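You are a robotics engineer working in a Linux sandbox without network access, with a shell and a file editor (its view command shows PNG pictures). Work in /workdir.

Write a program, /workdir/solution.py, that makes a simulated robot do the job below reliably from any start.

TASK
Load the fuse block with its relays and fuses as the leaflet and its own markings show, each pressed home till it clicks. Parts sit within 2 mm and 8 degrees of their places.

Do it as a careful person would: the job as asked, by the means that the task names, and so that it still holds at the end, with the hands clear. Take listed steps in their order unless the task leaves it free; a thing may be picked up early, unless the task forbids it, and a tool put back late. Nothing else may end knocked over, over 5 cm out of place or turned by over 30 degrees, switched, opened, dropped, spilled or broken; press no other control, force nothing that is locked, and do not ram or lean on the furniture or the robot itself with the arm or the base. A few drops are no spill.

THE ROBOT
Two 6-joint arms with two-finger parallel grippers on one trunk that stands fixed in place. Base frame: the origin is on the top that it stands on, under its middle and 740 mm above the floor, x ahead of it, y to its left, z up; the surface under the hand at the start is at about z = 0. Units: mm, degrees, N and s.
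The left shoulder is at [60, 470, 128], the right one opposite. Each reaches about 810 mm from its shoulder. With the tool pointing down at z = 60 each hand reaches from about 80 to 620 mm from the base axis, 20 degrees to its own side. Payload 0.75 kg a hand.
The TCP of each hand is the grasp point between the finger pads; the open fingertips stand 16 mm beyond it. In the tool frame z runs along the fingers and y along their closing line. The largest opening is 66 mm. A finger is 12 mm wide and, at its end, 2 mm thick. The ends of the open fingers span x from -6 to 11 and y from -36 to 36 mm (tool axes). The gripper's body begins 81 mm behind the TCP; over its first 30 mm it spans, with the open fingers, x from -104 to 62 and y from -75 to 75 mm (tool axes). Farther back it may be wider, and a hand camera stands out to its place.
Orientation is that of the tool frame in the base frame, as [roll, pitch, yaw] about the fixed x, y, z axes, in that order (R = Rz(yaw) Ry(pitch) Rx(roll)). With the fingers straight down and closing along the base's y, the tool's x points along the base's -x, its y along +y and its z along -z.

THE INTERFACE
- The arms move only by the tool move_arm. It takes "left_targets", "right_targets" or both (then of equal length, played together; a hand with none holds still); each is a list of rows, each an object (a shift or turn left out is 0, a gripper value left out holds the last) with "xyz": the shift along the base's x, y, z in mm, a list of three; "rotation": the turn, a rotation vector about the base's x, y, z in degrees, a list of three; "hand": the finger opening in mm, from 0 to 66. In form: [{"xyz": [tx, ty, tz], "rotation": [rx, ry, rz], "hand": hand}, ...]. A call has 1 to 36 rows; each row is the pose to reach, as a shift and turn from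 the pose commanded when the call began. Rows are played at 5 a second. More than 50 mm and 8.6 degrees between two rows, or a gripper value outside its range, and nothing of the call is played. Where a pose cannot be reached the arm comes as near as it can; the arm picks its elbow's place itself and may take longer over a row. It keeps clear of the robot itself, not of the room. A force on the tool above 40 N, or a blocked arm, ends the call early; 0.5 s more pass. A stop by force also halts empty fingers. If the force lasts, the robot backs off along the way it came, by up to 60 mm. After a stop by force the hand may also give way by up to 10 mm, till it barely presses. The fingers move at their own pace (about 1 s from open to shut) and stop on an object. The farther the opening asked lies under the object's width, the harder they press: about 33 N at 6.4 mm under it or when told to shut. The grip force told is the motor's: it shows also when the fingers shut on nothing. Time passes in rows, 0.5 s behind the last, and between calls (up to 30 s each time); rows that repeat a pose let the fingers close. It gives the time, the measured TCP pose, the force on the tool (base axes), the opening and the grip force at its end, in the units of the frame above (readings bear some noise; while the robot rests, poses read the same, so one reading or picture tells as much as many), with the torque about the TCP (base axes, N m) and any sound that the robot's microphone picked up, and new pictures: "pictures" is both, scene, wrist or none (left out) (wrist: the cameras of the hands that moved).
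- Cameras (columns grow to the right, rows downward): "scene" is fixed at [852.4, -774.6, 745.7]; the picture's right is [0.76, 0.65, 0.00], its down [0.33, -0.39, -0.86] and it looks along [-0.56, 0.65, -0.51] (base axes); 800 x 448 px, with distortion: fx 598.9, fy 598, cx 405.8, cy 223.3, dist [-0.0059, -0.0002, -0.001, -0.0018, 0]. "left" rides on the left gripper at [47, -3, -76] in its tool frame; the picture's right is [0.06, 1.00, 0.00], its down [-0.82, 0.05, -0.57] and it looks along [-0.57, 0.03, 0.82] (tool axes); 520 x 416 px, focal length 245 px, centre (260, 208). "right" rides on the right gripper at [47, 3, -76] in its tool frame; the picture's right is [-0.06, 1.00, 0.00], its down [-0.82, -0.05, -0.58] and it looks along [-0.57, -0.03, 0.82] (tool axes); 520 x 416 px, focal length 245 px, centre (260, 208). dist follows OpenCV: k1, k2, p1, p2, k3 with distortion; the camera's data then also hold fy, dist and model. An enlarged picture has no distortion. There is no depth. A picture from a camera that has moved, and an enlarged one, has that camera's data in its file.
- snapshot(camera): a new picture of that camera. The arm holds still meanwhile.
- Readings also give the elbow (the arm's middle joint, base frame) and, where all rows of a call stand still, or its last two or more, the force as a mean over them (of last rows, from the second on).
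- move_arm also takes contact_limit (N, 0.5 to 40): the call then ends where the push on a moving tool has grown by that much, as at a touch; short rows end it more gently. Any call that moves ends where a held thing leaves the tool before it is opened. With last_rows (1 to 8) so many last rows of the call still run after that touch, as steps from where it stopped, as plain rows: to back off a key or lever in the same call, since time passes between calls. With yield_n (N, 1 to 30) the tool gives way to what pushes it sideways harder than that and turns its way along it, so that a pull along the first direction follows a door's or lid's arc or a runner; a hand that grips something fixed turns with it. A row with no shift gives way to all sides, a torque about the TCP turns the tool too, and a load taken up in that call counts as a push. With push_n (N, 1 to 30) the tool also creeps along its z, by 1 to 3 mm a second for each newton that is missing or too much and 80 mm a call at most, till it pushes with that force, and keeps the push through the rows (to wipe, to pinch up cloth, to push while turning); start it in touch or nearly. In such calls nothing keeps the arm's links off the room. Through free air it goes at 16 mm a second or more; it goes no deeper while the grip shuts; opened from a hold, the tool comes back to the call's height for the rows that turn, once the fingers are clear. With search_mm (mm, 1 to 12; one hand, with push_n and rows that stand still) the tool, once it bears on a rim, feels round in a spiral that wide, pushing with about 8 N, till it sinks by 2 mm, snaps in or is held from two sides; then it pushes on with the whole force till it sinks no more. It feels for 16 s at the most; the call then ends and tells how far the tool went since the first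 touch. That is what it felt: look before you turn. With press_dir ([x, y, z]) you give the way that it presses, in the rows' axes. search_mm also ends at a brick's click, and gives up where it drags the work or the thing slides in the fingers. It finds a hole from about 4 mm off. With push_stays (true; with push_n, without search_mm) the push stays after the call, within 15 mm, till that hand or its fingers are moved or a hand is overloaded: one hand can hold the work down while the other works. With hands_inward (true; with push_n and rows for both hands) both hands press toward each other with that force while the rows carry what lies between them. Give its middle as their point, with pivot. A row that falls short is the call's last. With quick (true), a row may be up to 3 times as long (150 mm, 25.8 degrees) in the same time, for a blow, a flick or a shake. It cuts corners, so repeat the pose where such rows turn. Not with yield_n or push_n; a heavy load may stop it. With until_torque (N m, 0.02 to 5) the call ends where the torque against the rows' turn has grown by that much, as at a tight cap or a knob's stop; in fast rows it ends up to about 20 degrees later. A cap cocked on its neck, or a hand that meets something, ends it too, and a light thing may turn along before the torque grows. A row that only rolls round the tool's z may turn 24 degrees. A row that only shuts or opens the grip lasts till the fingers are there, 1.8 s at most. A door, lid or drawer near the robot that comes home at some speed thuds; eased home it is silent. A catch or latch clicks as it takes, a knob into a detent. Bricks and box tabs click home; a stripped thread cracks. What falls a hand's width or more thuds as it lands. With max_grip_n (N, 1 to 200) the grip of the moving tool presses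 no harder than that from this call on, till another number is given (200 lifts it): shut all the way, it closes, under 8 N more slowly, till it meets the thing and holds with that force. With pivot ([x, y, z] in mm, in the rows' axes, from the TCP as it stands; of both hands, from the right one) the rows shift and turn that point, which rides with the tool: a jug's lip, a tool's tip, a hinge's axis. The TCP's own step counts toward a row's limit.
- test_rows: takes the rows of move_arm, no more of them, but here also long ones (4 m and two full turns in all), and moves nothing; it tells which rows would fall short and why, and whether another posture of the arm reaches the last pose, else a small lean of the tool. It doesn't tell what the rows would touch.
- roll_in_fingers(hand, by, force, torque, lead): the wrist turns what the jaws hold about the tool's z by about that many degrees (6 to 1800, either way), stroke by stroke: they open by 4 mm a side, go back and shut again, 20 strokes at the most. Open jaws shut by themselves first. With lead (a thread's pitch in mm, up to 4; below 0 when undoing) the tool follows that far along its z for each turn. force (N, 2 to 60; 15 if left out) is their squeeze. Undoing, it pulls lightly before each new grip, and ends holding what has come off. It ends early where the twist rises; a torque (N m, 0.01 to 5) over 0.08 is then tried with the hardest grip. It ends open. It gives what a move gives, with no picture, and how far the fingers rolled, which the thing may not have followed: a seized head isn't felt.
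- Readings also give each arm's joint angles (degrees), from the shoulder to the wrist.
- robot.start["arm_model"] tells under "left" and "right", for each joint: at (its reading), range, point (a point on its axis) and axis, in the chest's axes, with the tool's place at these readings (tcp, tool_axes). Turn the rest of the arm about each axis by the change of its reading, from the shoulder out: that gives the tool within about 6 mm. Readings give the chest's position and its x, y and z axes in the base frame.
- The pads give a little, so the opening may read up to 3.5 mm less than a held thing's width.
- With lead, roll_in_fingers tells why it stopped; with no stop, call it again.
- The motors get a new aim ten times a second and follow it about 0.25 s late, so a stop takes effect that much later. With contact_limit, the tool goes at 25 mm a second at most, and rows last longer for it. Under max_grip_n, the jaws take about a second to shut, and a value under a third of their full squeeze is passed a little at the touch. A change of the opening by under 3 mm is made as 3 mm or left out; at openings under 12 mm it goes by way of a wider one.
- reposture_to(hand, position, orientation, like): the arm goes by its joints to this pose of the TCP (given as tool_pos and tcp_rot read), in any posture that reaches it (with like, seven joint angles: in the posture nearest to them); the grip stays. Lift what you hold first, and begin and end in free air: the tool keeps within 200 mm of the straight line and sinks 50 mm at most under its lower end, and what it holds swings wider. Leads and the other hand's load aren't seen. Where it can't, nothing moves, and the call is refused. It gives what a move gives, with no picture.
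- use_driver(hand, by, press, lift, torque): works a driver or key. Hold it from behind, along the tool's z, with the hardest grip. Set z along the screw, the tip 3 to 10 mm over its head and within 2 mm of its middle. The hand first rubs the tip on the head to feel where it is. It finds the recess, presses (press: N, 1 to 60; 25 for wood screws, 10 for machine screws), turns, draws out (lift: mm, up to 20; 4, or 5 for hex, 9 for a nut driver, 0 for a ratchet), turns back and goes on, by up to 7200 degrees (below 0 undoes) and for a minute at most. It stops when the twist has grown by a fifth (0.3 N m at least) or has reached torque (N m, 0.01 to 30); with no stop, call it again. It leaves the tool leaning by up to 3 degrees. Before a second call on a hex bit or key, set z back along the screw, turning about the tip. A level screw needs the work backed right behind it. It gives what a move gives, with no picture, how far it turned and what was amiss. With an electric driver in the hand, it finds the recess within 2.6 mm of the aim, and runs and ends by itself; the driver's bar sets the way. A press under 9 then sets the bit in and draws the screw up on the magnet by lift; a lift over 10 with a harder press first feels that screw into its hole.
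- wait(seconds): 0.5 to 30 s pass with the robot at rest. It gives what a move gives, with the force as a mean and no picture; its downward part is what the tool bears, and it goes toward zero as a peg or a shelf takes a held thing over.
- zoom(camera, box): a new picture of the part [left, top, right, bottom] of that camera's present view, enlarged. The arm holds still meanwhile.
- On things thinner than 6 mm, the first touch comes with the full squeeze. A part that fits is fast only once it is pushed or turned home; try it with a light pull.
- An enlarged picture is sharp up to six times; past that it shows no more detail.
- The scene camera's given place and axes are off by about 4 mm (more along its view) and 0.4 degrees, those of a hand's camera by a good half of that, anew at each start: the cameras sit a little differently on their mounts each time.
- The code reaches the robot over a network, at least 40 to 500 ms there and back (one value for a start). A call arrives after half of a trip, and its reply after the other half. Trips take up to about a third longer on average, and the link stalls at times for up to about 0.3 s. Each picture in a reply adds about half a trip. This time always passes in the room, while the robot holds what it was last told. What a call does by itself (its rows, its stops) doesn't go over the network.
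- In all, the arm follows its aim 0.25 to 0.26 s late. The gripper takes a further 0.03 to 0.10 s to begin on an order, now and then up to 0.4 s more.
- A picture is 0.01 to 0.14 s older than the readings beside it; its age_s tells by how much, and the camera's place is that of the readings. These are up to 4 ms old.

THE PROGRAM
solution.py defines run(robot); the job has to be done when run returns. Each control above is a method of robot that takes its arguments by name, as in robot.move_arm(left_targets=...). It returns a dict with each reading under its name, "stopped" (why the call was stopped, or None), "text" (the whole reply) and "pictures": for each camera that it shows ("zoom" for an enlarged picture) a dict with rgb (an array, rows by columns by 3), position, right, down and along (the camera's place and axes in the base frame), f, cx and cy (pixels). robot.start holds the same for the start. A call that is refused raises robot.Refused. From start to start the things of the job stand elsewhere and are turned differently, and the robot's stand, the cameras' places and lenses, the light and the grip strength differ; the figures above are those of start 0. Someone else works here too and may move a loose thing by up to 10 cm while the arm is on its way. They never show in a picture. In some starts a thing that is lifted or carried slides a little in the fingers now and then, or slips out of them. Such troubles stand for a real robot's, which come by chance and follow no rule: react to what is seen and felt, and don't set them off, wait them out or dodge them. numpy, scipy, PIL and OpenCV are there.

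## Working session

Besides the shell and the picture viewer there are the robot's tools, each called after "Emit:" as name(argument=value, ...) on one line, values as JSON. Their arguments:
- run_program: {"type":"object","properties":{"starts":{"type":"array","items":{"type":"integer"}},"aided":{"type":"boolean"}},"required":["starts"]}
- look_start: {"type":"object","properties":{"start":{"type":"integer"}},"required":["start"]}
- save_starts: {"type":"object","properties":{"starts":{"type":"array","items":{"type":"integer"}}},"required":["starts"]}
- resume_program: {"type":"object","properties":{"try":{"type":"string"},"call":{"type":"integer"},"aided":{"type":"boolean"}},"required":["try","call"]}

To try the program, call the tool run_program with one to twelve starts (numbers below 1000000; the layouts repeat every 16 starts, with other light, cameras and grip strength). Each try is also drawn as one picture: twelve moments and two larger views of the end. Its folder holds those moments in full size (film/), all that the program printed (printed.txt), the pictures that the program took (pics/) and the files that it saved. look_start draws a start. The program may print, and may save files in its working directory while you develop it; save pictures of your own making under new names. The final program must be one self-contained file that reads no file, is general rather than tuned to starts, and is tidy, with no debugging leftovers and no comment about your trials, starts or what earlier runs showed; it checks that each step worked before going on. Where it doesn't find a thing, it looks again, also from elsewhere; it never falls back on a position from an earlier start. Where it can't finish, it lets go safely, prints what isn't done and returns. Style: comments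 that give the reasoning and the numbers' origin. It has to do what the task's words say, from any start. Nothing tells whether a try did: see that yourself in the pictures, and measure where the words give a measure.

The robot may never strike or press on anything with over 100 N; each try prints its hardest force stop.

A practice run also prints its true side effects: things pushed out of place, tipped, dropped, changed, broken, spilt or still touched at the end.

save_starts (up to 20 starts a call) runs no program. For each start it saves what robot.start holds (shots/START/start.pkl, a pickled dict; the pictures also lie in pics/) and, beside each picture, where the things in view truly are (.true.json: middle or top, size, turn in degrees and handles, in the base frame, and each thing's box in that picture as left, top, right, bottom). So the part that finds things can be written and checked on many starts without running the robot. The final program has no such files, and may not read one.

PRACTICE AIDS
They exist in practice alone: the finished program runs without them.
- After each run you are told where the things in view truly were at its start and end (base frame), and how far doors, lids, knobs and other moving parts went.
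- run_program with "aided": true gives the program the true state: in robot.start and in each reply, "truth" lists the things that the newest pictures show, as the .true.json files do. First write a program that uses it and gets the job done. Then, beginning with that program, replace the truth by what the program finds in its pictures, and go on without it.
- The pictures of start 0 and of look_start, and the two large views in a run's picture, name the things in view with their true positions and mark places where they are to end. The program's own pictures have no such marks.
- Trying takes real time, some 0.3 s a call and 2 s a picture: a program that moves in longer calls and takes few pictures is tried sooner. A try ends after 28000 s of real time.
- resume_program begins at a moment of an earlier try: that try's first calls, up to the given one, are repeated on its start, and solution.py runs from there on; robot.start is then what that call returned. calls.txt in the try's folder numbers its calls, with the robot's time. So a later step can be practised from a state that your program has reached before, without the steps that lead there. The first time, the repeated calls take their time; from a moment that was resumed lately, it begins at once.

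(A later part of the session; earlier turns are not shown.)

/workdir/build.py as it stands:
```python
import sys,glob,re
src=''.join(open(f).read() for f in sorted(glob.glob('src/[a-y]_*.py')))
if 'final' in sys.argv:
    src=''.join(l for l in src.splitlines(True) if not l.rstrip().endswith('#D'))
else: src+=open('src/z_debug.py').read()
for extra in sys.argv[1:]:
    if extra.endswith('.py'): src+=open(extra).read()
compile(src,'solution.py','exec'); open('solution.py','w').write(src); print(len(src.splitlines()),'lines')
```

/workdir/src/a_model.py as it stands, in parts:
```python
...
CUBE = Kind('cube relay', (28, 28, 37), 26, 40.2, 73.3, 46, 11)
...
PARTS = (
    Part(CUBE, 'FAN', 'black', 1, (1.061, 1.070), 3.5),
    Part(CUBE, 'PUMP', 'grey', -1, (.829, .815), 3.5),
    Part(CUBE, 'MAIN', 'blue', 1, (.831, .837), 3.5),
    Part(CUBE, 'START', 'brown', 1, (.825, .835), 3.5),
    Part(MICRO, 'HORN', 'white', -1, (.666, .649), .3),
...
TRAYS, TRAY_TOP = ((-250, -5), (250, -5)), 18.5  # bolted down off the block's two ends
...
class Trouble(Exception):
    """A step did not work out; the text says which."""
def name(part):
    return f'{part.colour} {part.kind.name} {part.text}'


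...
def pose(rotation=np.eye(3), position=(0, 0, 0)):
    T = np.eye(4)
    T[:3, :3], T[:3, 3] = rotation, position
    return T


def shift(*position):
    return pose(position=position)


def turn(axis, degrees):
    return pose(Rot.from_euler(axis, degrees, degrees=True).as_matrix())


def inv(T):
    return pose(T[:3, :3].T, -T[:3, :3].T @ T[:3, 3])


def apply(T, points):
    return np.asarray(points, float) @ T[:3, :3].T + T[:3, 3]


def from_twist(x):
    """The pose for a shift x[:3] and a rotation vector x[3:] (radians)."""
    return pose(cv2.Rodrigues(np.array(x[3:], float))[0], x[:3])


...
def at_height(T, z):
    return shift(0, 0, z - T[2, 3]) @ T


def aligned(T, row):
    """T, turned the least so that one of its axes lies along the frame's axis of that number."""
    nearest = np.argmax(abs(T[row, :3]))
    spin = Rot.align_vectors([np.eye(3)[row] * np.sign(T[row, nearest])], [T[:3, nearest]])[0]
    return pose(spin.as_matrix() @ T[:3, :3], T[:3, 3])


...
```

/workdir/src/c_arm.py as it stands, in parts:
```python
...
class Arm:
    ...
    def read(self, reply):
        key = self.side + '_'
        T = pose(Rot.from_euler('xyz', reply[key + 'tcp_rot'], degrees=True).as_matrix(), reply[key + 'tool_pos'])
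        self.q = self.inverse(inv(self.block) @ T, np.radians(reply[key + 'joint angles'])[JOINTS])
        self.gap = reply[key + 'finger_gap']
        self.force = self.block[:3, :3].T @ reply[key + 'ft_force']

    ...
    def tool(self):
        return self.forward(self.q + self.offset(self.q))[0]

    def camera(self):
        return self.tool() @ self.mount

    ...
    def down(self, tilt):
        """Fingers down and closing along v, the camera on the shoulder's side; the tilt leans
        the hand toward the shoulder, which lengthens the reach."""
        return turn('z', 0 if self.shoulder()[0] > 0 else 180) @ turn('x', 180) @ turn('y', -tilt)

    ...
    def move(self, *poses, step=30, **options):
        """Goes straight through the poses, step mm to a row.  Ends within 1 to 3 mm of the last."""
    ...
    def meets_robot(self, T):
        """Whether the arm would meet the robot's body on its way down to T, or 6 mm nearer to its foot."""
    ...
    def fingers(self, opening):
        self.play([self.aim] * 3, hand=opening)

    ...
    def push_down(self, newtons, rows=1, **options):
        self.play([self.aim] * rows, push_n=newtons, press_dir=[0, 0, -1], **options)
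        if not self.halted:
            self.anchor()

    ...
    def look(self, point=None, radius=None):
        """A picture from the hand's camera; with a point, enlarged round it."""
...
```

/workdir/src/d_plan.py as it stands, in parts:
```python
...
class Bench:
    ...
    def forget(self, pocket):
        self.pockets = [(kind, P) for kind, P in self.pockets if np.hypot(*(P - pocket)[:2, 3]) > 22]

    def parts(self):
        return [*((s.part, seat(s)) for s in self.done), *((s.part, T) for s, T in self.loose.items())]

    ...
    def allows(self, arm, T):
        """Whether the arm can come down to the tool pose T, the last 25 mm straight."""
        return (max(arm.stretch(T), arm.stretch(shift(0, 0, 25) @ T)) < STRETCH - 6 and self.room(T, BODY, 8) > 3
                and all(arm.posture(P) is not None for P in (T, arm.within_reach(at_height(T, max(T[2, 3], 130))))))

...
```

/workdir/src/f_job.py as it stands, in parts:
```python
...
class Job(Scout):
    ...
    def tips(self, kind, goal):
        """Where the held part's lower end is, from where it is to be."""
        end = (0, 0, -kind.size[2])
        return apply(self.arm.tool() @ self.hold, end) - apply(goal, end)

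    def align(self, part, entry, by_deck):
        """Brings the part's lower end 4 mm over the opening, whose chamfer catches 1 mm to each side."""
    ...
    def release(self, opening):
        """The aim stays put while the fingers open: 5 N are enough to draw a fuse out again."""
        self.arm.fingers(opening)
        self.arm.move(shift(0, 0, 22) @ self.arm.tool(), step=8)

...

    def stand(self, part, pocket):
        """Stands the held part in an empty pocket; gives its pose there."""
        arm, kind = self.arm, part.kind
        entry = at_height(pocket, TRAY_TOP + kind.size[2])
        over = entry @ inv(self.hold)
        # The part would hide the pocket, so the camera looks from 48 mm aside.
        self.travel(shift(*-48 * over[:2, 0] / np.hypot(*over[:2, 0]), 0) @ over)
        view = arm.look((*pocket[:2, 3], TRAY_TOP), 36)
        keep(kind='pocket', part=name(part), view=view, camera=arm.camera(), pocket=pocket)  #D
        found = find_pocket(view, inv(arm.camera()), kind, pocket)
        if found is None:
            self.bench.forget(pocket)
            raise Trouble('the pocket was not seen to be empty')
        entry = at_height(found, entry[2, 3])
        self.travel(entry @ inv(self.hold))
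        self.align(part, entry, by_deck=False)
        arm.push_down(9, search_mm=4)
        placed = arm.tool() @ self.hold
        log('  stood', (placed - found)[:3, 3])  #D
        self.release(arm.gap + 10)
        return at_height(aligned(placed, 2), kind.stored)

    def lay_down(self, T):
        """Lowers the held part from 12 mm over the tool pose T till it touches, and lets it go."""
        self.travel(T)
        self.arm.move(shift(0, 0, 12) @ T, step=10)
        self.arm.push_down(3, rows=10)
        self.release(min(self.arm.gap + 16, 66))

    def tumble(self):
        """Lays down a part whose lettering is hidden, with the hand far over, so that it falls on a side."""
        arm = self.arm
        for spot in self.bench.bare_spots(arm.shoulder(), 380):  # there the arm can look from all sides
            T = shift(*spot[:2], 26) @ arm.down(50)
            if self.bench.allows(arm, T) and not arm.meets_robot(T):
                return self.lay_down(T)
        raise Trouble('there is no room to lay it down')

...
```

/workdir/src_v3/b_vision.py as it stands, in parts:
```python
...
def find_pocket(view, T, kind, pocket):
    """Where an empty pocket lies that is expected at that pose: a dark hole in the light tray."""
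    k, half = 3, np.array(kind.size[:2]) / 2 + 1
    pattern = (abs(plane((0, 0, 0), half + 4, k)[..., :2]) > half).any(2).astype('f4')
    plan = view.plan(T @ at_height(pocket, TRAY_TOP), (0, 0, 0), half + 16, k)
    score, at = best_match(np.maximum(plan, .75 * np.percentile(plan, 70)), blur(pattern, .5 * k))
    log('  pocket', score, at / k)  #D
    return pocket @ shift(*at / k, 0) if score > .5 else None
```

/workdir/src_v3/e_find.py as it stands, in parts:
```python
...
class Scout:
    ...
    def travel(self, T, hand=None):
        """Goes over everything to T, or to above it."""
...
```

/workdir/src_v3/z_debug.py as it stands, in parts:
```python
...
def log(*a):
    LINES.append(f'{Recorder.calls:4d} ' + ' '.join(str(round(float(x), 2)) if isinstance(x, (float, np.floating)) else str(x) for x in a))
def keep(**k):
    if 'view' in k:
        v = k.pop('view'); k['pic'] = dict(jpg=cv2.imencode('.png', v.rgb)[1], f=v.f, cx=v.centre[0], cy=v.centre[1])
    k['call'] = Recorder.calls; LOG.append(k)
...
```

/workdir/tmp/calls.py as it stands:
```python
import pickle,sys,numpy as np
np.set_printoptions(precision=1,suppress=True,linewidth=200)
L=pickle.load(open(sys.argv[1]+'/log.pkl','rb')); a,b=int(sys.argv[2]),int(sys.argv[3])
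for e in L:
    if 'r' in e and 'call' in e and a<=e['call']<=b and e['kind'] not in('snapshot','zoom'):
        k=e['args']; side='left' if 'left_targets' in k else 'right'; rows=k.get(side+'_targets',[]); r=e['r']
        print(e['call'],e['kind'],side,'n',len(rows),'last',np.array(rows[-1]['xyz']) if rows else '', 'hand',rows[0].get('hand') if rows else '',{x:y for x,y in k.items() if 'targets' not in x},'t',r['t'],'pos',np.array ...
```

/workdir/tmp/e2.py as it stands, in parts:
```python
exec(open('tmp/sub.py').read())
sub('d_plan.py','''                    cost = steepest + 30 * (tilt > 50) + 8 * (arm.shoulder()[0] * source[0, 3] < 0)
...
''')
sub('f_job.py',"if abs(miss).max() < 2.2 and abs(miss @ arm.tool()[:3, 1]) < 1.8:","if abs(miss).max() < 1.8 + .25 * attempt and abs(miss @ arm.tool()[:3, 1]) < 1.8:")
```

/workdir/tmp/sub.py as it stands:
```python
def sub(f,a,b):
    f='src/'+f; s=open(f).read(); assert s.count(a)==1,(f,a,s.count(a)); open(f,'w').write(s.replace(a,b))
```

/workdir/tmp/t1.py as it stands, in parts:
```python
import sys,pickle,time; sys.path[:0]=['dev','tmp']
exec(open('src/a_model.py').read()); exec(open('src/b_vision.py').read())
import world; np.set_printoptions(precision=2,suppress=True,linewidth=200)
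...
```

View /workdir/tmp/a.png

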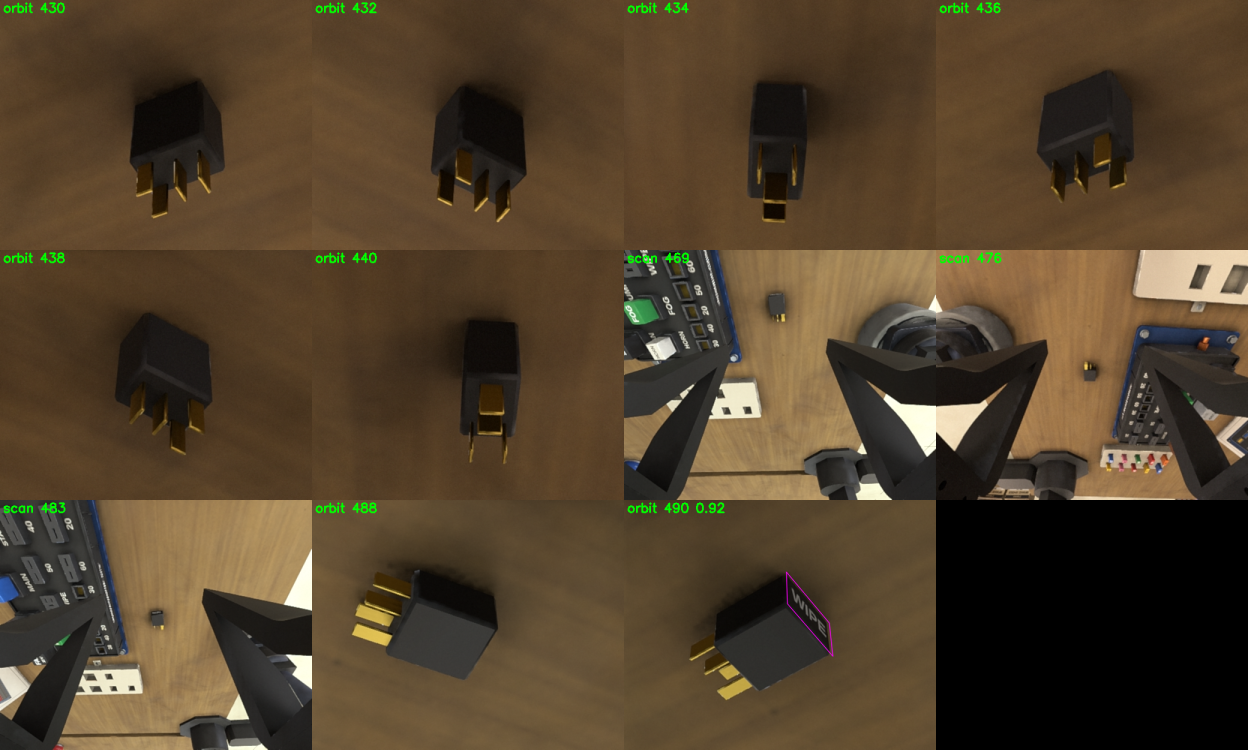

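```bash
cd /workdir && cat > tmp/e3.py <<'EOF'
exec(open('tmp/sub.py').read())
s=open('src/f_job.py').read()
a=s.index("    def stand(self, part, pocket):"); b=s.index("    def lay_down(self, T):")
s=s[:a]+'''    def stand(self, part, pocket):
        """Stands the held part in an empty pocket; gives its pose there."""
        arm, kind = self.arm, part.kind
        # The part would hide the pocket, so the camera looks from 62 mm aside, just over the other parts.
        over = at_height(pocket, CUBE.stored + 8 + kind.size[2]) @ inv(self.hold)
        aside = shift(*-62 * over[:2, 0] / np.hypot(*over[:2, 0]), 0) @ over
        self.travel(aside)
        arm.move(aside, step=15)
        view = arm.look((*pocket[:2, 3], TRAY_TOP), 36)
        keep(kind='pocket', part=name(part), view=view, camera=arm.camera(), pocket=pocket)  #D
        entry = at_height(find_pocket(view, inv(arm.camera()), kind, pocket), TRAY_TOP + kind.size[2])
        arm.move(at_height(entry @ inv(self.hold), over[2, 3]), step=15)
        self.align(part, entry, by_deck=False)
        for _ in range(2):  # the blades go in first, then the body
            arm.push_down(9, search_mm=5)
            log('  stood', self.tips(kind, entry))  #D
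            if self.tips(kind, entry)[2] < kind.stored - entry[2, 3] + 2:
                break
        if self.tips(kind, entry)[2] > -4:
            self.bench.forget(pocket)
            raise Trouble('it did not go into the pocket')
        placed = arm.tool() @ self.hold
        self.release(arm.gap + 10)
        return at_height(aligned(placed, 2), kind.stored)

'''+s[b:]
open('src/f_job.py','w').write(s)
sub('f_job.py','''            T = shift(*spot[:2], 26) @ arm.down(50)
            if self.bench.allows(arm, T) and not arm.meets_robot(T):
                return self.lay_down(T)
''','''            for yaw in (0, 45, -45, 90, -90):
                T = shift(*spot[:2], 26) @ turn('z', yaw) @ arm.down(50)
                if self.bench.allows(arm, T) and not arm.meets_robot(T):
                    return self.lay_down(T)
''')
sub('b_vision.py',"return pocket @ shift(*at / k, 0) if score > .5 else None","return pocket @ shift(*at / k, 0) if score > .5 else pocket")
EOF
python tmp/e3.py; cat > tmp/x_drop.py <<'EOF'


class Job(Job):
    N = 5
    def pick(self, part, source, transfer):
        super().pick(part, source, transfer)
        if part in self.todrop:
            self.todrop.remove(part); rng = self.rng; arm = self.arm
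            for _ in range(30):
                a = rng.uniform(0, 2 * np.pi); r = rng.uniform(40, 100)
                T = shift(source[0, 3] + r * np.cos(a), source[1, 3] + r * np.sin(a), 100) @ from_twist(np.r_[0, 0, 0, rng.normal(0, .25, 2), rng.normal(0, .5)]) @ pose(arm.tool()[:3, :3])
                if self.bench.allows(arm, T): break
            back = arm.tool()
            self.travel(T); arm.move(T); arm.fingers(50); self.travel(back); arm.fingers(0); self.hold = None
            r = self.robot.move_arm(**{arm.side + '_targets': [{}]}, pictures='both')
            for t in r['truth'] if isinstance(r['truth'], list) else r['truth'].get('things', []):
                if t['name'].startswith(part.colour) and part.kind.name.split()[0] in t['name']:
                    log('DROPPED', name(part), apply(inv(arm.block), t.get('centre', t.get('top'))), {k: v for k, v in t.items() if k not in ('centre', 'name', 'box', 'size')})
            raise Trouble('it slipped out of the fingers')

    def load(self, socket):
        if not hasattr(self, 'rng'):
            self.rng = np.random.default_rng(int(abs(self.robot.start['left_tool_pos'][0]) * 10))
            self.todrop = [PARTS[i] for i in self.rng.permutation(16)[:self.N]]
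        if socket.part in self.todrop:
            super().load(socket)
            log('OUTCOME', name(socket.part), socket in self.bench.done); print('OUTCOME', name(socket.part), socket in self.bench.done)


_run = run
def run(robot):
    global print
    import builtins
    print = lambda *a: None if str(a[0]).startswith('Not done') else builtins.print(*a)
    _run(robot)
EOF
python build.py tmp/x_drop.py; python - <<'EOF'
import pickle
for r in ('005_start4','013_start0'):
    try:
        L=pickle.load(open(f'/workdir/runs/{r}/log.pkl','rb')); print(type(L[0]['r'].get('truth')), str(L[0]['r'].get('truth'))[:400])
    except Exception as e: print(e)
EOF
```

```text
1530 lines
<class 'list'> [{'name': 'black cube relay', 'centre': [205.0, 229.0, 22.0], 'size': [28.0, 28.0, 37.0], 'yaw': -83.0, 'tilt': 0, 'foot_top_z': [3.0, 40.0]}, {'name': 'grey cube relay', 'centre': [255.0, 234.0, 22.0], 'size': [28.0, 28.0, 37.0], 'yaw': -83.0, 'tilt': 0, 'foot_top_z': [3.0, 40.0]}, {'name': 'blue cube relay', 'centre': [211.0, 175.0, 22.0], 'size': [28.0, 28.0, 37.0], 'yaw': -83.0, 'tilt': 0, 'fo
[Errno 2] No such file or directory: '/workdir/runs/013_start0/log.pkl'
```

Emit:
run_program(starts=[0,2], aided=true)

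```text
start 0: the program ran to its end; ended at 1999 s after 1099 calls; force stops 0; side effects: none; picture: runs/022_start0/film.png
truly, at the start (base frame, mm): black cube relay middle [127.0, -294.0, 22.0], turned 89.0 degrees; grey cube relay middle [77.0, -292.0, 22.0], turned 89.0 degrees; blue cube relay middle [128.0, -240.0, 22.0], turned 89.0 degrees; brown cube relay middle [78.0, -238.0, 22.0], turned 89.0 degrees; white micro relay middle [178.0, -241.0, 22.0], turned 89.0 degrees; green micro relay middle [227.0, -296.0, 22.0], turned 89.0 degrees; black micro relay middle [177.0, -295.0, 22.0], turned 89.0 degrees; red maxi fuse middle [124.0, 207.0, 20.0], turned 89.0 degrees; orange maxi fuse middle [84.0, 208.0, 20.0], turned 89.0 degrees; yellow maxi fuse middle [125.0, 261.0, 20.0], turned 89.0 degrees; blue maxi fuse middle [85.0, 262.0, 20.0], turned 89.0 degrees; pink cartridge fuse middle [204.0, 205.0, 24.0], turned 89.0 degrees; green cartridge fuse middle [164.0, 206.0, 24.0], turned 89.0 degrees; blue cartridge fuse middle [244.0, 204.0, 24.0], turned 89.0 degrees; red cartridge fuse middle [165.0, 260.0, 24.0], turned 89.0 degrees; yellow cartridge fuse middle [245.0, 258.0, 24.0], turned 89.0 degrees
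truly, at the end (base frame, mm): black cube relay middle [127.0, -294.0, 22.0], turned 89.0 degrees; grey cube relay middle [77.0, -292.0, 22.0], turned 89.0 degrees; blue cube relay middle [128.0, -240.0, 22.0], turned 89.0 degrees; brown cube relay middle [78.0, -238.0, 22.0], turned 89.0 degrees; white micro relay middle [178.0, -241.0, 22.0], turned 89.0 degrees; green micro relay middle [192.0, -499.0, 8.0], turned 22.0 degrees; black micro relay middle [177.0, -295.0, 22.0], turned 89.0 degrees; red maxi fuse middle [124.0, 207.0, 20.0], turned 89.0 degrees; orange maxi fuse middle [84.0, 208.0, 20.0], turned 89.0 degrees; yellow maxi fuse middle [125.0, 261.0, 20.0], turned 89.0 degrees; blue maxi fuse middle [205.0, 31.0, 53.0], turned 89.0 degrees; pink cartridge fuse middle [269.0, 327.0, 14.0], turned -176.0 degrees; green cartridge fuse middle [164.0, 206.0, 24.0], turned 89.0 degrees; blue cartridge fuse middle [202.0, -74.0, 48.0], turned 88.0 degrees; red cartridge fuse middle [203.0, -50.0, 48.0], turned 89.0 degrees; yellow cartridge fuse middle [245.0, 258.0, 24.0], turned 88.0 degrees
green micro relay FOG: it slipped out of the fingers
green micro relay FOG: the fingers could not be brought round it
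green micro relay FOG: the fingers could not be brought round it
green micro relay FOG: the fingers could not be brought round it
green micro relay FOG: the fingers could not be brought round it
green micro relay FOG: the fingers could not be brought round it
OUTCOME green micro relay FOG False
blue maxi fuse 60: it slipped out of the fingers
OUTCOME blue maxi fuse 60 True
pink cartridge fuse 30: it slipped out of the fingers
pink cartridge fuse 30: it was not found
pink cartridge fuse 30: it was not found
OUTCOME pink cartridge fuse 30 False
blue cartridge fuse 20: it slipped out of the fingers
OUTCOME blue cartridge fuse 20 True
red cartridge fuse 50: it slipped out of the fingers
OUTCOME red cartridge fuse 50 True

start 2: the program ran to its end; ended at 2633 s after 1507 calls; force stops 7, the hardest at 48 N; side effects: none; picture: runs/022_start2/film.png
truly, at the start (base frame, mm): black cube relay middle [202.0, 227.0, 22.0], turned -89.0 degrees; grey cube relay middle [252.0, 228.0, 22.0], turned -89.0 degrees; blue cube relay middle [203.0, 173.0, 22.0], turned -89.0 degrees; brown cube relay middle [253.0, 174.0, 22.0], turned -89.0 degrees; white micro relay middle [153.0, 172.0, 22.0], turned -89.0 degrees; green micro relay middle [102.0, 226.0, 22.0], turned -89.0 degrees; black micro relay middle [152.0, 226.0, 22.0], turned -89.0 degrees; red maxi fuse middle [224.0, -273.0, 20.0], turned -89.0 degrees; orange maxi fuse middle [264.0, -272.0, 20.0], turned -89.0 degrees; yellow maxi fuse middle [225.0, -327.0, 20.0], turned -89.0 degrees; blue maxi fuse middle [265.0, -326.0, 20.0], turned -89.0 degrees; pink cartridge fuse middle [144.0, -274.0, 24.0], turned -89.0 degrees; green cartridge fuse middle [184.0, -273.0, 24.0], turned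 -89.0 degrees; blue cartridge fuse middle [104.0, -274.0, 24.0], turned -89.0 degrees; red cartridge fuse middle [185.0, -327.0, 24.0], turned -89.0 degrees; yellow cartridge fuse middle [105.0, -328.0, 24.0], turned -89.0 degrees
truly, at the end (base frame, mm): grey cube relay middle [252.0, 228.0, 22.0], turned -89.0 degrees; brown cube relay middle [253.0, 174.0, 22.0], turned -89.0 degrees; green micro relay middle [102.0, 226.0, 22.0], turned -89.0 degrees; red maxi fuse middle [119.0, -291.0, 23.0], turned 109.0 degrees; orange maxi fuse middle [185.0, -148.0, 53.0], turned -89.0 degrees; yellow maxi fuse middle [157.0, -253.0, 23.0], turned 152.0 degrees; blue maxi fuse middle [265.0, -326.0, 20.0], turned -89.0 degrees; pink cartridge fuse middle [141.0, -273.0, 24.0], turned -89.0 degrees; green cartridge fuse middle [183.0, -269.0, 23.0], turned -89.0 degrees; blue cartridge fuse middle [103.0, -273.0, 24.0], turned -90.0 degrees; red cartridge fuse middle [22.0, -238.0, 7.0], turned -90.0 degrees; yellow cartridge fuse middle [105.0, -324.0, 23.0], turned -89.0 degrees; pink cartridge fuse middle [175.0, -394.0, 6.0], turned 18.0 degrees; leaflet middle [443.0, -29.0, 133.0], turned -93.0 degrees
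red maxi fuse 50: it slipped out of the fingers
red maxi fuse 50: the fingers did not close on it
red maxi fuse 50: the fingers could not be brought round it
red maxi fuse 50: it slipped out of the fingers
red maxi fuse 50: the fingers did not close on it
red maxi fuse 50: the fingers could not be brought round it
OUTCOME red maxi fuse 50 False
orange maxi fuse 40: it slipped out of the fingers
orange maxi fuse 40: it is not where it was seen
OUTCOME orange maxi fuse 40 True
yellow maxi fuse 20: it slipped out of the fingers
yellow maxi fuse 20: the fingers could not be brought round it
yellow maxi fuse 20: the fingers could not be brought round it
yellow maxi fuse 20: the fingers could not be brought round it
yellow maxi fuse 20: the fingers could not be brought round it
yellow maxi fuse 20: the fingers could not be brought round it
OUTCOME yellow maxi fuse 20 False
pink cartridge fuse 30: it is not where it was seen
pink cartridge fuse 30: it is not where it was seen
pink cartridge fuse 30: it is not where it was seen
pink cartridge fuse 30: it is not where it was seen
pink cartridge fuse 30: the fingers did not close on it
pink cartridge fuse 30: the fingers could not be brought round it
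OUTCOME pink cartridge fuse 30 False
red cartridge fuse 50: it slipped out of the fingers
red cartridge fuse 50: the fingers could not be brought round it
red cartridge fuse 50: the fingers could not be brought round it
red cartridge fuse 50: the fingers could not be brought round it
OUTCOME red cartridge fuse 50 False
pink cartridge fuse 30: it is not where it was seen
pink cartridge fuse 30: it slipped out of the fingers
pink cartridge fuse 30: the fingers did not close on it
pink cartridge fuse 30: the fingers did not close on it
pink cartridge fuse 30: the fingers did not close on it
pink cartridge fuse 30: the fingers did not close on it
OUTCOME pink cartridge fuse 30 False
```

```bash
cd /workdir; ls runs | tail -3; grep -v "stock\|  deck\|  press" runs/022_start0/log.txt | cut -c1-190 | head -90
```

```text
021_start23
022_start0
022_start2
   8 confirm 45
  42 == green micro relay FOG right lean 0.0 goal [-48.   -1.   73.3   0.    0.    0. ]
  45   part 0.97 [-277.05  -79.93   40.27] [-0.16  0.21 -0.03]
  45   grip miss [-0.79 -0.84 35.57]
  47   part 0.97 [-277.21  -79.85   40.23] [-0.16  0.09  0.01]
  47   grip miss [ 0.07  0.12 24.18]
  49   part 0.97 [-277.08  -79.6    40.16] [-0.24 -0.18  0.  ]
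  49   grip miss [ 0.5  -0.42 -0.06]
  58 DROPPED green micro relay FOG [-483.74  -50.85    8.01] {'yaw': 22.0, 'tilt': 90, 'foot_top_z': [0.0, 16.0]}
  58 TROUBLE it slipped out of the fingers
  60 SEARCH green micro relay FOG [-275.27  -78.66  104.05]
  69   spots []
  74   read at [-275.27  -78.66   30.5 ] 0 [-207.58 -198.53  181.15] [  37.42 -160.08  -50.67]
  76   read at [-275.27  -78.66   30.5 ] 0 [-345.93 -196.66  179.06] [ 46.81 156.3   49.32]
  78   read at [-275.27  -78.66   30.5 ] 0 [-411.94  -77.5   179.73] [110.03 103.67  32.78]
  80   read at [-275.27  -78.66   30.5 ] 0 [-343.62   40.5   179.83] [141.57  33.57  10.88]
  82   read at [-275.27  -78.66   30.5 ] 0 [-204.81   40.79  180.05] [139.67 -42.16 -13.11]
  84   read at [-275.27  -78.66   30.5 ] 0 [-137.44  -77.78  179.13] [ 104.47 -110.4   -34.95]
 145   spots [(0.35724061727523804, array([188.57,  -7.14,  10.  ])), (0.2310759425163269, array([-481.43,  -44.29,   10.  ]))]
 150   read at [188.57  -7.14  10.  ] 0 [ 122.6  -124.38  177.46] [ 37.41 160.11  51.08]
 152   read at [188.57  -7.14  10.  ] 0 [ 255.75 -124.16  181.81] [  46.62 -155.84  -49.08]
 154   read at [188.57  -7.14  10.  ] 0.23 [217.02  -5.99  29.1 ] [ 19.9   93.55 -19.64]
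 156   read at [188.57  -7.14  10.  ] 0 [255.5  110.7  180.83] [141.78 -33.48 -10.76]
 158   read at [188.57  -7.14  10.  ] 0 [120.11 111.25 177.49] [139.74  41.68  13.47]
 160   read at [188.57  -7.14  10.  ] 0 [ 50.62  -8.3  176.57] [104.2  110.39  35.54]
 169   read at [-481.43  -44.29   10.  ] 0 [-551.61 -162.78  182.02] [ 47.51 155.96  48.51]
 171   read at [-481.43  -44.29   10.  ] 0 [-618.32  -43.2   179.06] [110.37 103.43  33.51]
 177   read at [-481.43  -44.29   10.  ] 0.98 [-462.63  -38.65    6.98] [-78.64  51.79 -51.85]
 178   test right hand would fall short: row 3, 4 (row 3: the arm would meet the robot's body; short by 88.0 mm and 2.0 degrees; no clear posture reaches the last pose from here)
 179   test right hand would fall short: row 3, 4 (row 3: the arm would meet the robot's body; short by 88.0 mm and 2.0 degrees; no clear posture reaches the last pose from here)
 180   test right hand would fall short: row 3, 4 (row 3: the arm would meet the robot's body; short by 87.0 mm and 2.0 degrees; no clear posture reaches the last pose from here)
 181   test right hand would fall short: row 3, 4 (row 3: the arm would meet the robot's body; short by 89.0 mm and 2.0 degrees; no clear posture reaches the last pose from here)
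 182   test right hand would fall short: row 3, 4 (row 3: the arm would meet the robot's body; short by 89.0 mm and 2.0 degrees; no clear posture reaches the last pose from here)
 183   test right hand would fall short: row 3, 4 (row 3: the arm would meet the robot's body; short by 89.0 mm and 2.0 degrees; no clear posture reaches the last pose from here)
 184   test right hand would fall short: row 3, 4 (row 3: the arm would meet the robot's body; short by 89.0 mm and 2.0 degrees; no clear posture reaches the last pose from here)
 185   test right hand would fall short: row 3, 4 (row 3: the arm would meet the robot's body; short by 89.0 mm and 2.0 degrees; no clear posture reaches the last pose from here)
 186   test right hand would fall short: row 3, 4 (row 3: the arm would meet the robot's body; short by 88.0 mm and 2.0 degrees; no clear posture reaches the last pose from here)
 187   test right hand would fall short: row 3, 4 (row 3: the arm would meet the robot's body; short by 88.0 mm and 2.0 degrees; no clear posture reaches the last pose from here)
 188   test right hand would fall short: row 3, 4 (row 3: the arm would meet the robot's body; short by 88.0 mm and 2.0 degrees; no clear posture reaches the last pose from here)
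 189   test right hand would fall short: row 3, 4 (row 3: the arm would meet the robot's body; short by 88.0 mm and 2.0 degrees; no clear posture reaches the last pose from here)
 190   test right hand would fall short: row 2, 3, 4 (row 2: joint 6 at its end (1 is at the shoulder); short by 46.0 mm and 82.0 degrees; no clear posture reaches the last pose from here)
 191   test right hand would fall short: row 2, 3, 4 (row 2: joint 6 at its end (1 is at the shoulder); short by 40.0 mm and 30.0 degrees; another posture of the arm reaches the last pose)
 191 == green micro relay FOG right lean 8.0 goal [-360.   -152.      7.75   -1.57    0.      0.  ]
 197   !  ["right hand out of reach, approached as far as the arm can: row 2 (row 2: the arm would meet the robot's body; short by 12.0 mm and 0.0 degrees)"] [-0.07 -1.4   1.1 ] 43.1
 198   move miss [ 0.59  1.04 52.28] [ -0.2    7.2    7.29   0.66 -14.13  -2.57] [0 1 1 1 0 0]
 198   grip miss [ 0.59  1.04 87.28]
 199   !  ["right hand out of reach, approached as far as the arm can: row 2 (row 2: the arm would meet the robot's body; short by 7.0 mm and 0.0 degrees)"] [ 0.41 -0.59  2.8 ] 43.1
 200   move miss [ 0.59  1.04 63.18] [ -0.2    9.21   8.65   0.89 -17.48  -3.04] [0 1 1 1 0 0]
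 200   grip miss [ 0.59  1.04 87.18]
 201   !  ["right hand out of reach, approached as far as the arm can: row 2 (row 2: the arm would meet the robot's body; short by 7.0 mm and 0.0 degrees)"] [ 0.14 -1.8   0.5 ] 43.1
 202   move miss [ 0.59  1.04 63.18] [ -0.2    9.21   8.65   0.89 -17.48  -3.04] [0 1 1 1 0 0]
 202   grip miss [ 0.59  1.04 87.18]
 203   !  ["right hand out of reach, approached as far as the arm can: row 2 (row 2: the arm would meet the robot's body; short by 8.0 mm and 0.0 degrees)"] [-0.78 -1.02  0.5 ] 43.1
 204   move miss [ 0.59  1.04 63.18] [ -0.2    9.21   8.65   0.89 -17.48  -3.04] [0 1 1 1 0 0]
 204   grip miss [ 0.59  1.04 87.18]
 205   !  ["right hand out of reach, approached as far as the arm can: row 2 (row 2: the arm would meet the robot's body; short by 8.0 mm and 0.0 degrees)"] [ 0.6  -0.09  0.8 ] 43.1
 206   move miss [ 0.59  1.04 63.18] [ -0.2    9.21   8.65   0.89 -17.48  -3.04] [0 1 1 1 0 0]
 206   grip miss [ 0.59  1.04 87.18]
 207   !  ["right hand out of reach, approached as far as the arm can: row 2 (row 2: the arm would meet the robot's body; short by 7.0 mm and 0.0 degrees)"] [-0.46 -1.71  1.7 ] 43.1
 208   move miss [ 0.59  1.04 63.18] [ -0.2    9.21   8.65   0.89 -17.48  -3.04] [0 1 1 1 0 0]
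 208   grip miss [ 0.59  1.04 87.18]
 209   !  ["right hand out of reach, approached as far as the arm can: row 2 (row 2: the arm would meet the robot's body; short by 8.0 mm and 0.0 degrees)"] [ 0.61 -0.69  1.6 ] 43.1
 210   move miss [ 0.59  1.14 63.18] [ -0.18   9.23   8.64   0.89 -17.49  -3.03] [0 1 1 1 0 0]
 210   grip miss [ 0.59  1.14 87.18]
 211   !  ["right hand out of reach, approached as far as the arm can: row 2 (row 2: the arm would meet the robot's body; short by 7.0 mm and 0.0 degrees)"] [ 0.02 -0.8   1.  ] 43.1
 212   move miss [ 0.59  1.14 63.18] [ -0.18   9.23   8.64   0.89 -17.49  -3.03] [0 1 1 1 0 0]
 212   grip miss [ 0.59  1.14 87.18]
 213   !  ["right hand out of reach, approached as far as the arm can: row 2 (row 2: the arm would meet the robot's body; short by 8.0 mm and 0.0 degrees)"] [-1.37 -1.33  1.9 ] 43.1
 214   move miss [ 0.59  1.14 63.18] [ -0.18   9.23   8.64   0.89 -17.49  -3.03] [0 1 1 1 0 0]
 214 TROUBLE the fingers could not be brought round it
 216 SEARCH green micro relay FOG [-475.27  -43.21  104.86]
 222   spots [(0.23607756197452545, array([-485.27,  -48.92,   10.  ])), (0.20642530918121338, array([-480.98,  -46.06,   10.  ]))]
 224   read at [-485.27  -48.92   10.  ] 0 [-622.5   -47.47  179.97] [109.98 103.81  32.56]
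 230   read at [-485.27  -48.92   10.  ] 0.98 [-462.75  -38.72    6.79] [-78.76  51.59 -51.83]
 231   test right hand would fall short: row 3, 4 (row 3: the arm would meet the robot's body; short by 87.0 mm and 2.0 degrees; no clear posture reaches the last pose from here)
 232   test right hand would fall short: row 3, 4 (row 3: the arm would meet the robot's body; short by 87.0 mm and 2.0 degrees; no clear posture reaches the last pose from here)
 233   test right hand would fall short: row 3, 4 (row 3: the arm would meet the robot's body; short by 87.0 mm and 2.0 degrees; no clear posture reaches the last pose from here)
 234   test right hand would fall short: row 3, 4 (row 3: the arm would meet the robot's body; short by 87.0 mm and 2.0 degrees; no clear posture reaches the last pose from here)
 235   test right hand would fall short: row 3, 4 (row 3: the arm would meet the robot's body; short by 87.0 mm and 2.0 degrees; no clear posture reaches the last pose from here)
 236   test right hand would fall short: row 3, 4 (row 3: the arm would meet the robot's body; short by 89.0 mm and 2.0 degrees; no clear posture reaches the last pose from here)
 237   test right hand would fall short: row 3, 4 (row 3: the arm would meet the robot's body; short by 89.0 mm and 2.0 degrees; no clear posture reaches the last pose from here)
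 238   test right hand would fall short: row 3, 4 (row 3: the arm would meet the robot's body; short by 88.0 mm and 2.0 degrees; no clear posture reaches the last pose from here)
 239   test right hand would fall short: row 3, 4 (row 3: the arm would meet the robot's body; short by 88.0 mm and 2.0 degrees; no clear posture reaches the last pose from here)
 240   test right hand would fall short: row 3, 4 (row 3: the arm would meet the robot's body; short by 88.0 mm and 2.0 degrees; no clear posture reaches the last pose from here)
 241   test right hand would fall short: row 3, 4 (row 3: the arm would meet the robot's body; short by 88.0 mm and 2.0 degrees; no clear posture reaches the last pose from here)
 242   test right hand would fall short: row 3, 4 (row 3: the arm would meet the robot's body; short by 88.0 mm and 2.0 degrees; no clear posture reaches the last pose from here)
 243   test right hand would fall short: row 3, 4 (row 3: the arm would meet the robot's body; short by 88.0 mm and 2.0 degrees; no clear posture reaches the last pose from here)
 244   test right hand would fall short: row 2, 3, 4 (row 2: joint 6 at its end (1 is at the shoulder); short by 38.0 mm and 74.0 degrees; no clear posture reaches the last pose from here)
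 245   test right hand would fall short: row 2, 3, 4 (row 2: joint 6 at its end (1 is at the shoulder); short by 38.0 mm and 28.0 degrees; another posture of the arm reaches the last pose)
 245 == green micro relay FOG right lean 16.0 goal [-360.   -152.      7.75   -1.57    0.      0.  ]
```

```bash
cd /workdir && cat > tmp/slips.py <<'EOF'
import pickle,glob,numpy as np
np.set_printoptions(precision=1,suppress=True,linewidth=200)
for f in sorted(glob.glob('runs/*/log.pkl')):
    try: L=pickle.load(open(f,'rb'))
    except Exception as e: print(f,'ERR'); continue
    prev=None
    for e in L:
        r=e.get('r')
        if isinstance(r,dict) and 'text' in r:
            if 'left the tool' in (r.get('stopped') or '') or 'thud' in r['text']:
                k=e.get('args',{}); side='left' if 'left_targets' in k else 'right'; rows=k.get(side+'_targets',[])
                print(f.split('/')[1],e.get('call'),side,(r['stopped'] or '')[:70],[l for l in r['text'].split('\n') if l.startswith('heard')],'from',np.array(prev[side+'_tool_pos']),'at',np.array(r[side+'_tool_pos']),'rows',len(rows),'gap',prev[side+'_finger_gap'],r[side+'_finger_gap'])
            if 'left_tool_pos' in r: prev=r
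EOF
python tmp/slips.py; grep -c SLID runs/*/log.txt | grep -v ":0"
```

```text
016_start22 519 right stopped in row 4 (right hand): the held thing left the tool; the comma [] from [ 269.  -417.4   60.3] at [ 267.3 -415.   119.6] rows 4 gap 10.8 0.0
runs/017_start21/log.pkl ERR
022_start2 253 right stopped in row 4 (right hand): the held thing left the tool; the comma [] from [ 131.  -323.2   27.5] at [ 132.6 -322.2   42.2] rows 5 gap 27.8 0.0
runs/010_start4/log.txt:4
runs/013_start0/log.txt:8
runs/013_start10/log.txt:13
runs/013_start2/log.txt:1
runs/013_start5/log.txt:7
runs/013_start7/log.txt:6
runs/013_start8/log.txt:4
runs/015_start5/log.txt:1
runs/016_start16/log.txt:1
runs/016_start21/log.txt:8
runs/016_start22/log.txt:2
runs/016_start23/log.txt:4
runs/016_start27/log.txt:1
runs/016_start28/log.txt:2
runs/016_start30/log.txt:1
runs/017_start0/log.txt:2
runs/018_start21/log.txt:8
runs/021_start21/log.txt:4
runs/021_start22/log.txt:5
runs/021_start23/log.txt:1
runs/022_start0/log.txt:2
runs/022_start2/log.txt:1
```

```bash
cd /workdir && for r in 016_start21 021_start21 021_start23 021_start22 016_start23 016_start22; do echo "-- $r"; grep "SLID\|TROUBLE\|slip" runs/$r/log.txt | cut -c1-150 | head -12; done; for r in runs/01[3-9]* runs/02[01]*; do echo $r $(cat $r/printed.txt | grep -i "slip\|lost\|not where" | head -3); done
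```

```text
-- 016_start21
  35   held 0.92 [0.04 2.65 2.62] [-0.51  0.96  0.12] SLID
  45   held 0.32 [3.8  0.3  0.45] [ 0.37  0.77 -0.28] SLID
  45 TROUBLE its top no longer shows between the fingers
  73   held 0.92 [0.75 0.14 0.62] [-0.45  4.09 -0.23] SLID
 128   held 0.9 [-0.51  0.16  0.67] [-0.59 -4.89  0.34] SLID
 151   held 0.95 [-0.26  0.46  3.4 ] [ 0.21  0.28 -0.15] SLID
 167   held 0.95 [-1.03  0.21  0.5 ] [-0.88 -6.59 -0.01] SLID
 193   held 0.93 [-0.13  0.8  -2.12] [-0.38  0.15 -0.08] SLID
 393   held 0.93 [-0.04  1.62 -2.32] [ 0.12 -1.22  0.22] SLID
 543 TROUBLE the fingers could not be brought round it
-- 021_start21
 102   held 0.92 [0.69 0.12 0.56] [-0.4   3.49 -0.15] SLID
 179 TROUBLE the fingers could not be brought round it
 209   held 0.95 [-0.24 -0.23 -2.72] [ 0.02 -0.9  -0.15] SLID
 266   held 0.93 [-0.86 -0.12  0.59] [ 0.41 -6.4   0.03] SLID
 488   held 0.92 [0.15 0.03 1.71] [-0.06 -3.92  0.11] SLID
-- 021_start23
 343   held 0.96 [-0.31  4.52  2.75] [-0.19  0.76 -0.03] SLID
-- 021_start22
  65   held 0.19 [ 0.26 -0.25  1.93] [ 0.18 -6.44 -0.43] SLID
 102   held 0.91 [0.7  0.12 0.52] [-0.62  4.97  0.2 ] SLID
 174   held 0.95 [5.89 2.92 1.74] [-0.08 37.76 -0.15] SLID
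 295   held 0.95 [13.53  1.68 -0.39] [-0.37 73.94  0.04] SLID
 295 TROUBLE it slid so far that the hand has no room
 344 TROUBLE the pocket was not seen to be empty
 348 TROUBLE the pocket was not seen to be empty
 352 TROUBLE the pocket was not seen to be empty
 533   held 0.94 [0.97 3.36 1.39] [-0.18  4.31  0.19] SLID
-- 016_start23
 165 TROUBLE its top no longer shows between the fingers
 184   held 0.96 [-0.51  2.21 -2.65] [-0.12  1.81 -0.24] SLID
 355   held 0.89 [-0.43  3.32  2.33] [0.3  0.34 0.12] SLID
 382   held 0.92 [1.46 3.02 2.36] [ 0.11  4.56 -0.  ] SLID
 441   held 0.94 [-0.11  3.72  2.34] [0.07 0.52 0.05] SLID
-- 016_start22
  45   held 0 [-5.62  0.01 -3.59] [  0.05 -48.    -0.04] SLID
  45 TROUBLE its top no longer shows between the fingers
 100 TROUBLE the fingers could not be brought round it
 122 TROUBLE the fingers could not be brought round it
 155   held 0.93 [-0.21 -0.15  3.26] [ 0.34 -1.85 -0.26] SLID
 521 TROUBLE it slipped out of the fingers
runs/013_start0 brown cube relay START: it slipped out of the fingers
runs/013_start10
runs/013_start2
runs/013_start5 blue cube relay MAIN: it is not where it was seen orange maxi fuse 40: it is not where it was seen
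runs/013_start7 grey cube relay PUMP: it is not where it was seen blue cube relay MAIN: it is not where it was seen black micro relay WIPE: it is not where it was seen
runs/013_start8 green cartridge fuse 40: it is not where it was seen
runs/014_start7
runs/015_start0
runs/015_start5
runs/016_start16
runs/016_start17
runs/016_start19
runs/016_start21
runs/016_start22 pink cartridge fuse 30: it slipped out of the fingers
runs/016_start23
runs/016_start26
runs/016_start27
runs/016_start28
runs/016_start29
runs/016_start30
runs/016_start31
runs/017_start0
runs/017_start21
runs/018_start21
runs/019_start21
runs/020_start21
runs/021_start21
runs/021_start22
runs/021_start23
```

```bash
cd /workdir && awk '$1>=505 && $1<=600' runs/016_start22/log.txt | cut -c1-170 | head -30; python tmp/calls.py runs/016_start22 512 521
```

```text
 506   deck 17 [-0.27 -0.21 -0.11] [-0.02 -0.01  0.09]
 507   part 0.91 [ -8.67 -49.15  61.12] [-0.46 -0.91  1.1 ]
 507   result yellow cartridge fuse 60 clicked True proud -0.18
 508   test every row is in reach
 508 == pink cartridge fuse 30 right 0
 512   part 0.91 [276.2  -45.31  37.27] [-0.13  0.17 -0.11]
 512   grip miss [-0.38  0.66 36.83]
 514   part 0.91 [276.   -45.26  37.32] [-0.21  0.34 -0.09]
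 514   grip miss [-0.    1.58 24.03]
 516   part 0.91 [276.13 -45.25  37.25] [-0.32  0.35 -0.12]
 516   grip miss [-0.57  0.27  0.29]
 519   ! stopped in row 4 (right hand): the held thing left the tool [reset] [] [ 0.62  0.96 -2.5 ] 0.0
 521 TROUBLE it slipped out of the fingers
513 move_arm right n 5 last [  0.5  -1.4 -11.9] hand None {} t 812.3 pos [ 272.8 -418.1   65.3] F [ 0.7 -0.1  2.6] gap 31.9  []
515 move_arm right n 7 last [ -1.    1.3 -24. ] hand None {} t 815.2 pos [ 271.8 -418.1   41.4] F [0.1 1.4 2.6] gap 31.9  []
517 move_arm right n 3 last [0. 0. 0.] hand 0.0 {} t 817.7 pos [ 269.5 -418.2   40.4] F [-1.9  0.4  2.6] gap 10.8  []
518 move_arm right n 5 last [ 3.8  2.2 27.5] hand None {} t 819.6 pos [ 269.  -417.4   60.3] F [ 0.2  0.7 -3.8] gap 10.8  []
519 move_arm right n 4 last [-2.8  0.8 59.4] hand None {} t 821.4 pos [ 267.3 -415.   119.6] F [ 0.9 -0.7 -2.5] gap 0.0 stopped in row 4 (right hand): the held thing left the tool; []
520 reposture_to right n 0 last  hand  {'hand': 'right', 'position': [267.299672226357, -414.9997806489543, 119.60012045271112], 'like': [12.714358027325952, -23.58352083136093, 0.0, 134.6142371790063, 2.4006068540242085, 69.13158795347448, -70.78244596503464], 'orientation': [179.09997298177282, 2.100080131814191, -97.40000332972694]} t 822.5 pos [ 267.3 -415.1  119.5] F [ 0.5 -0.9  0.6] gap 0.0  []
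521 move_arm right n 13 last [ 19.9 259.9   4.1] hand None {} t 826.0 pos [ 287.2 -158.   119.4] F [-1.6 -2.5  0.1] gap 0.0  []
```

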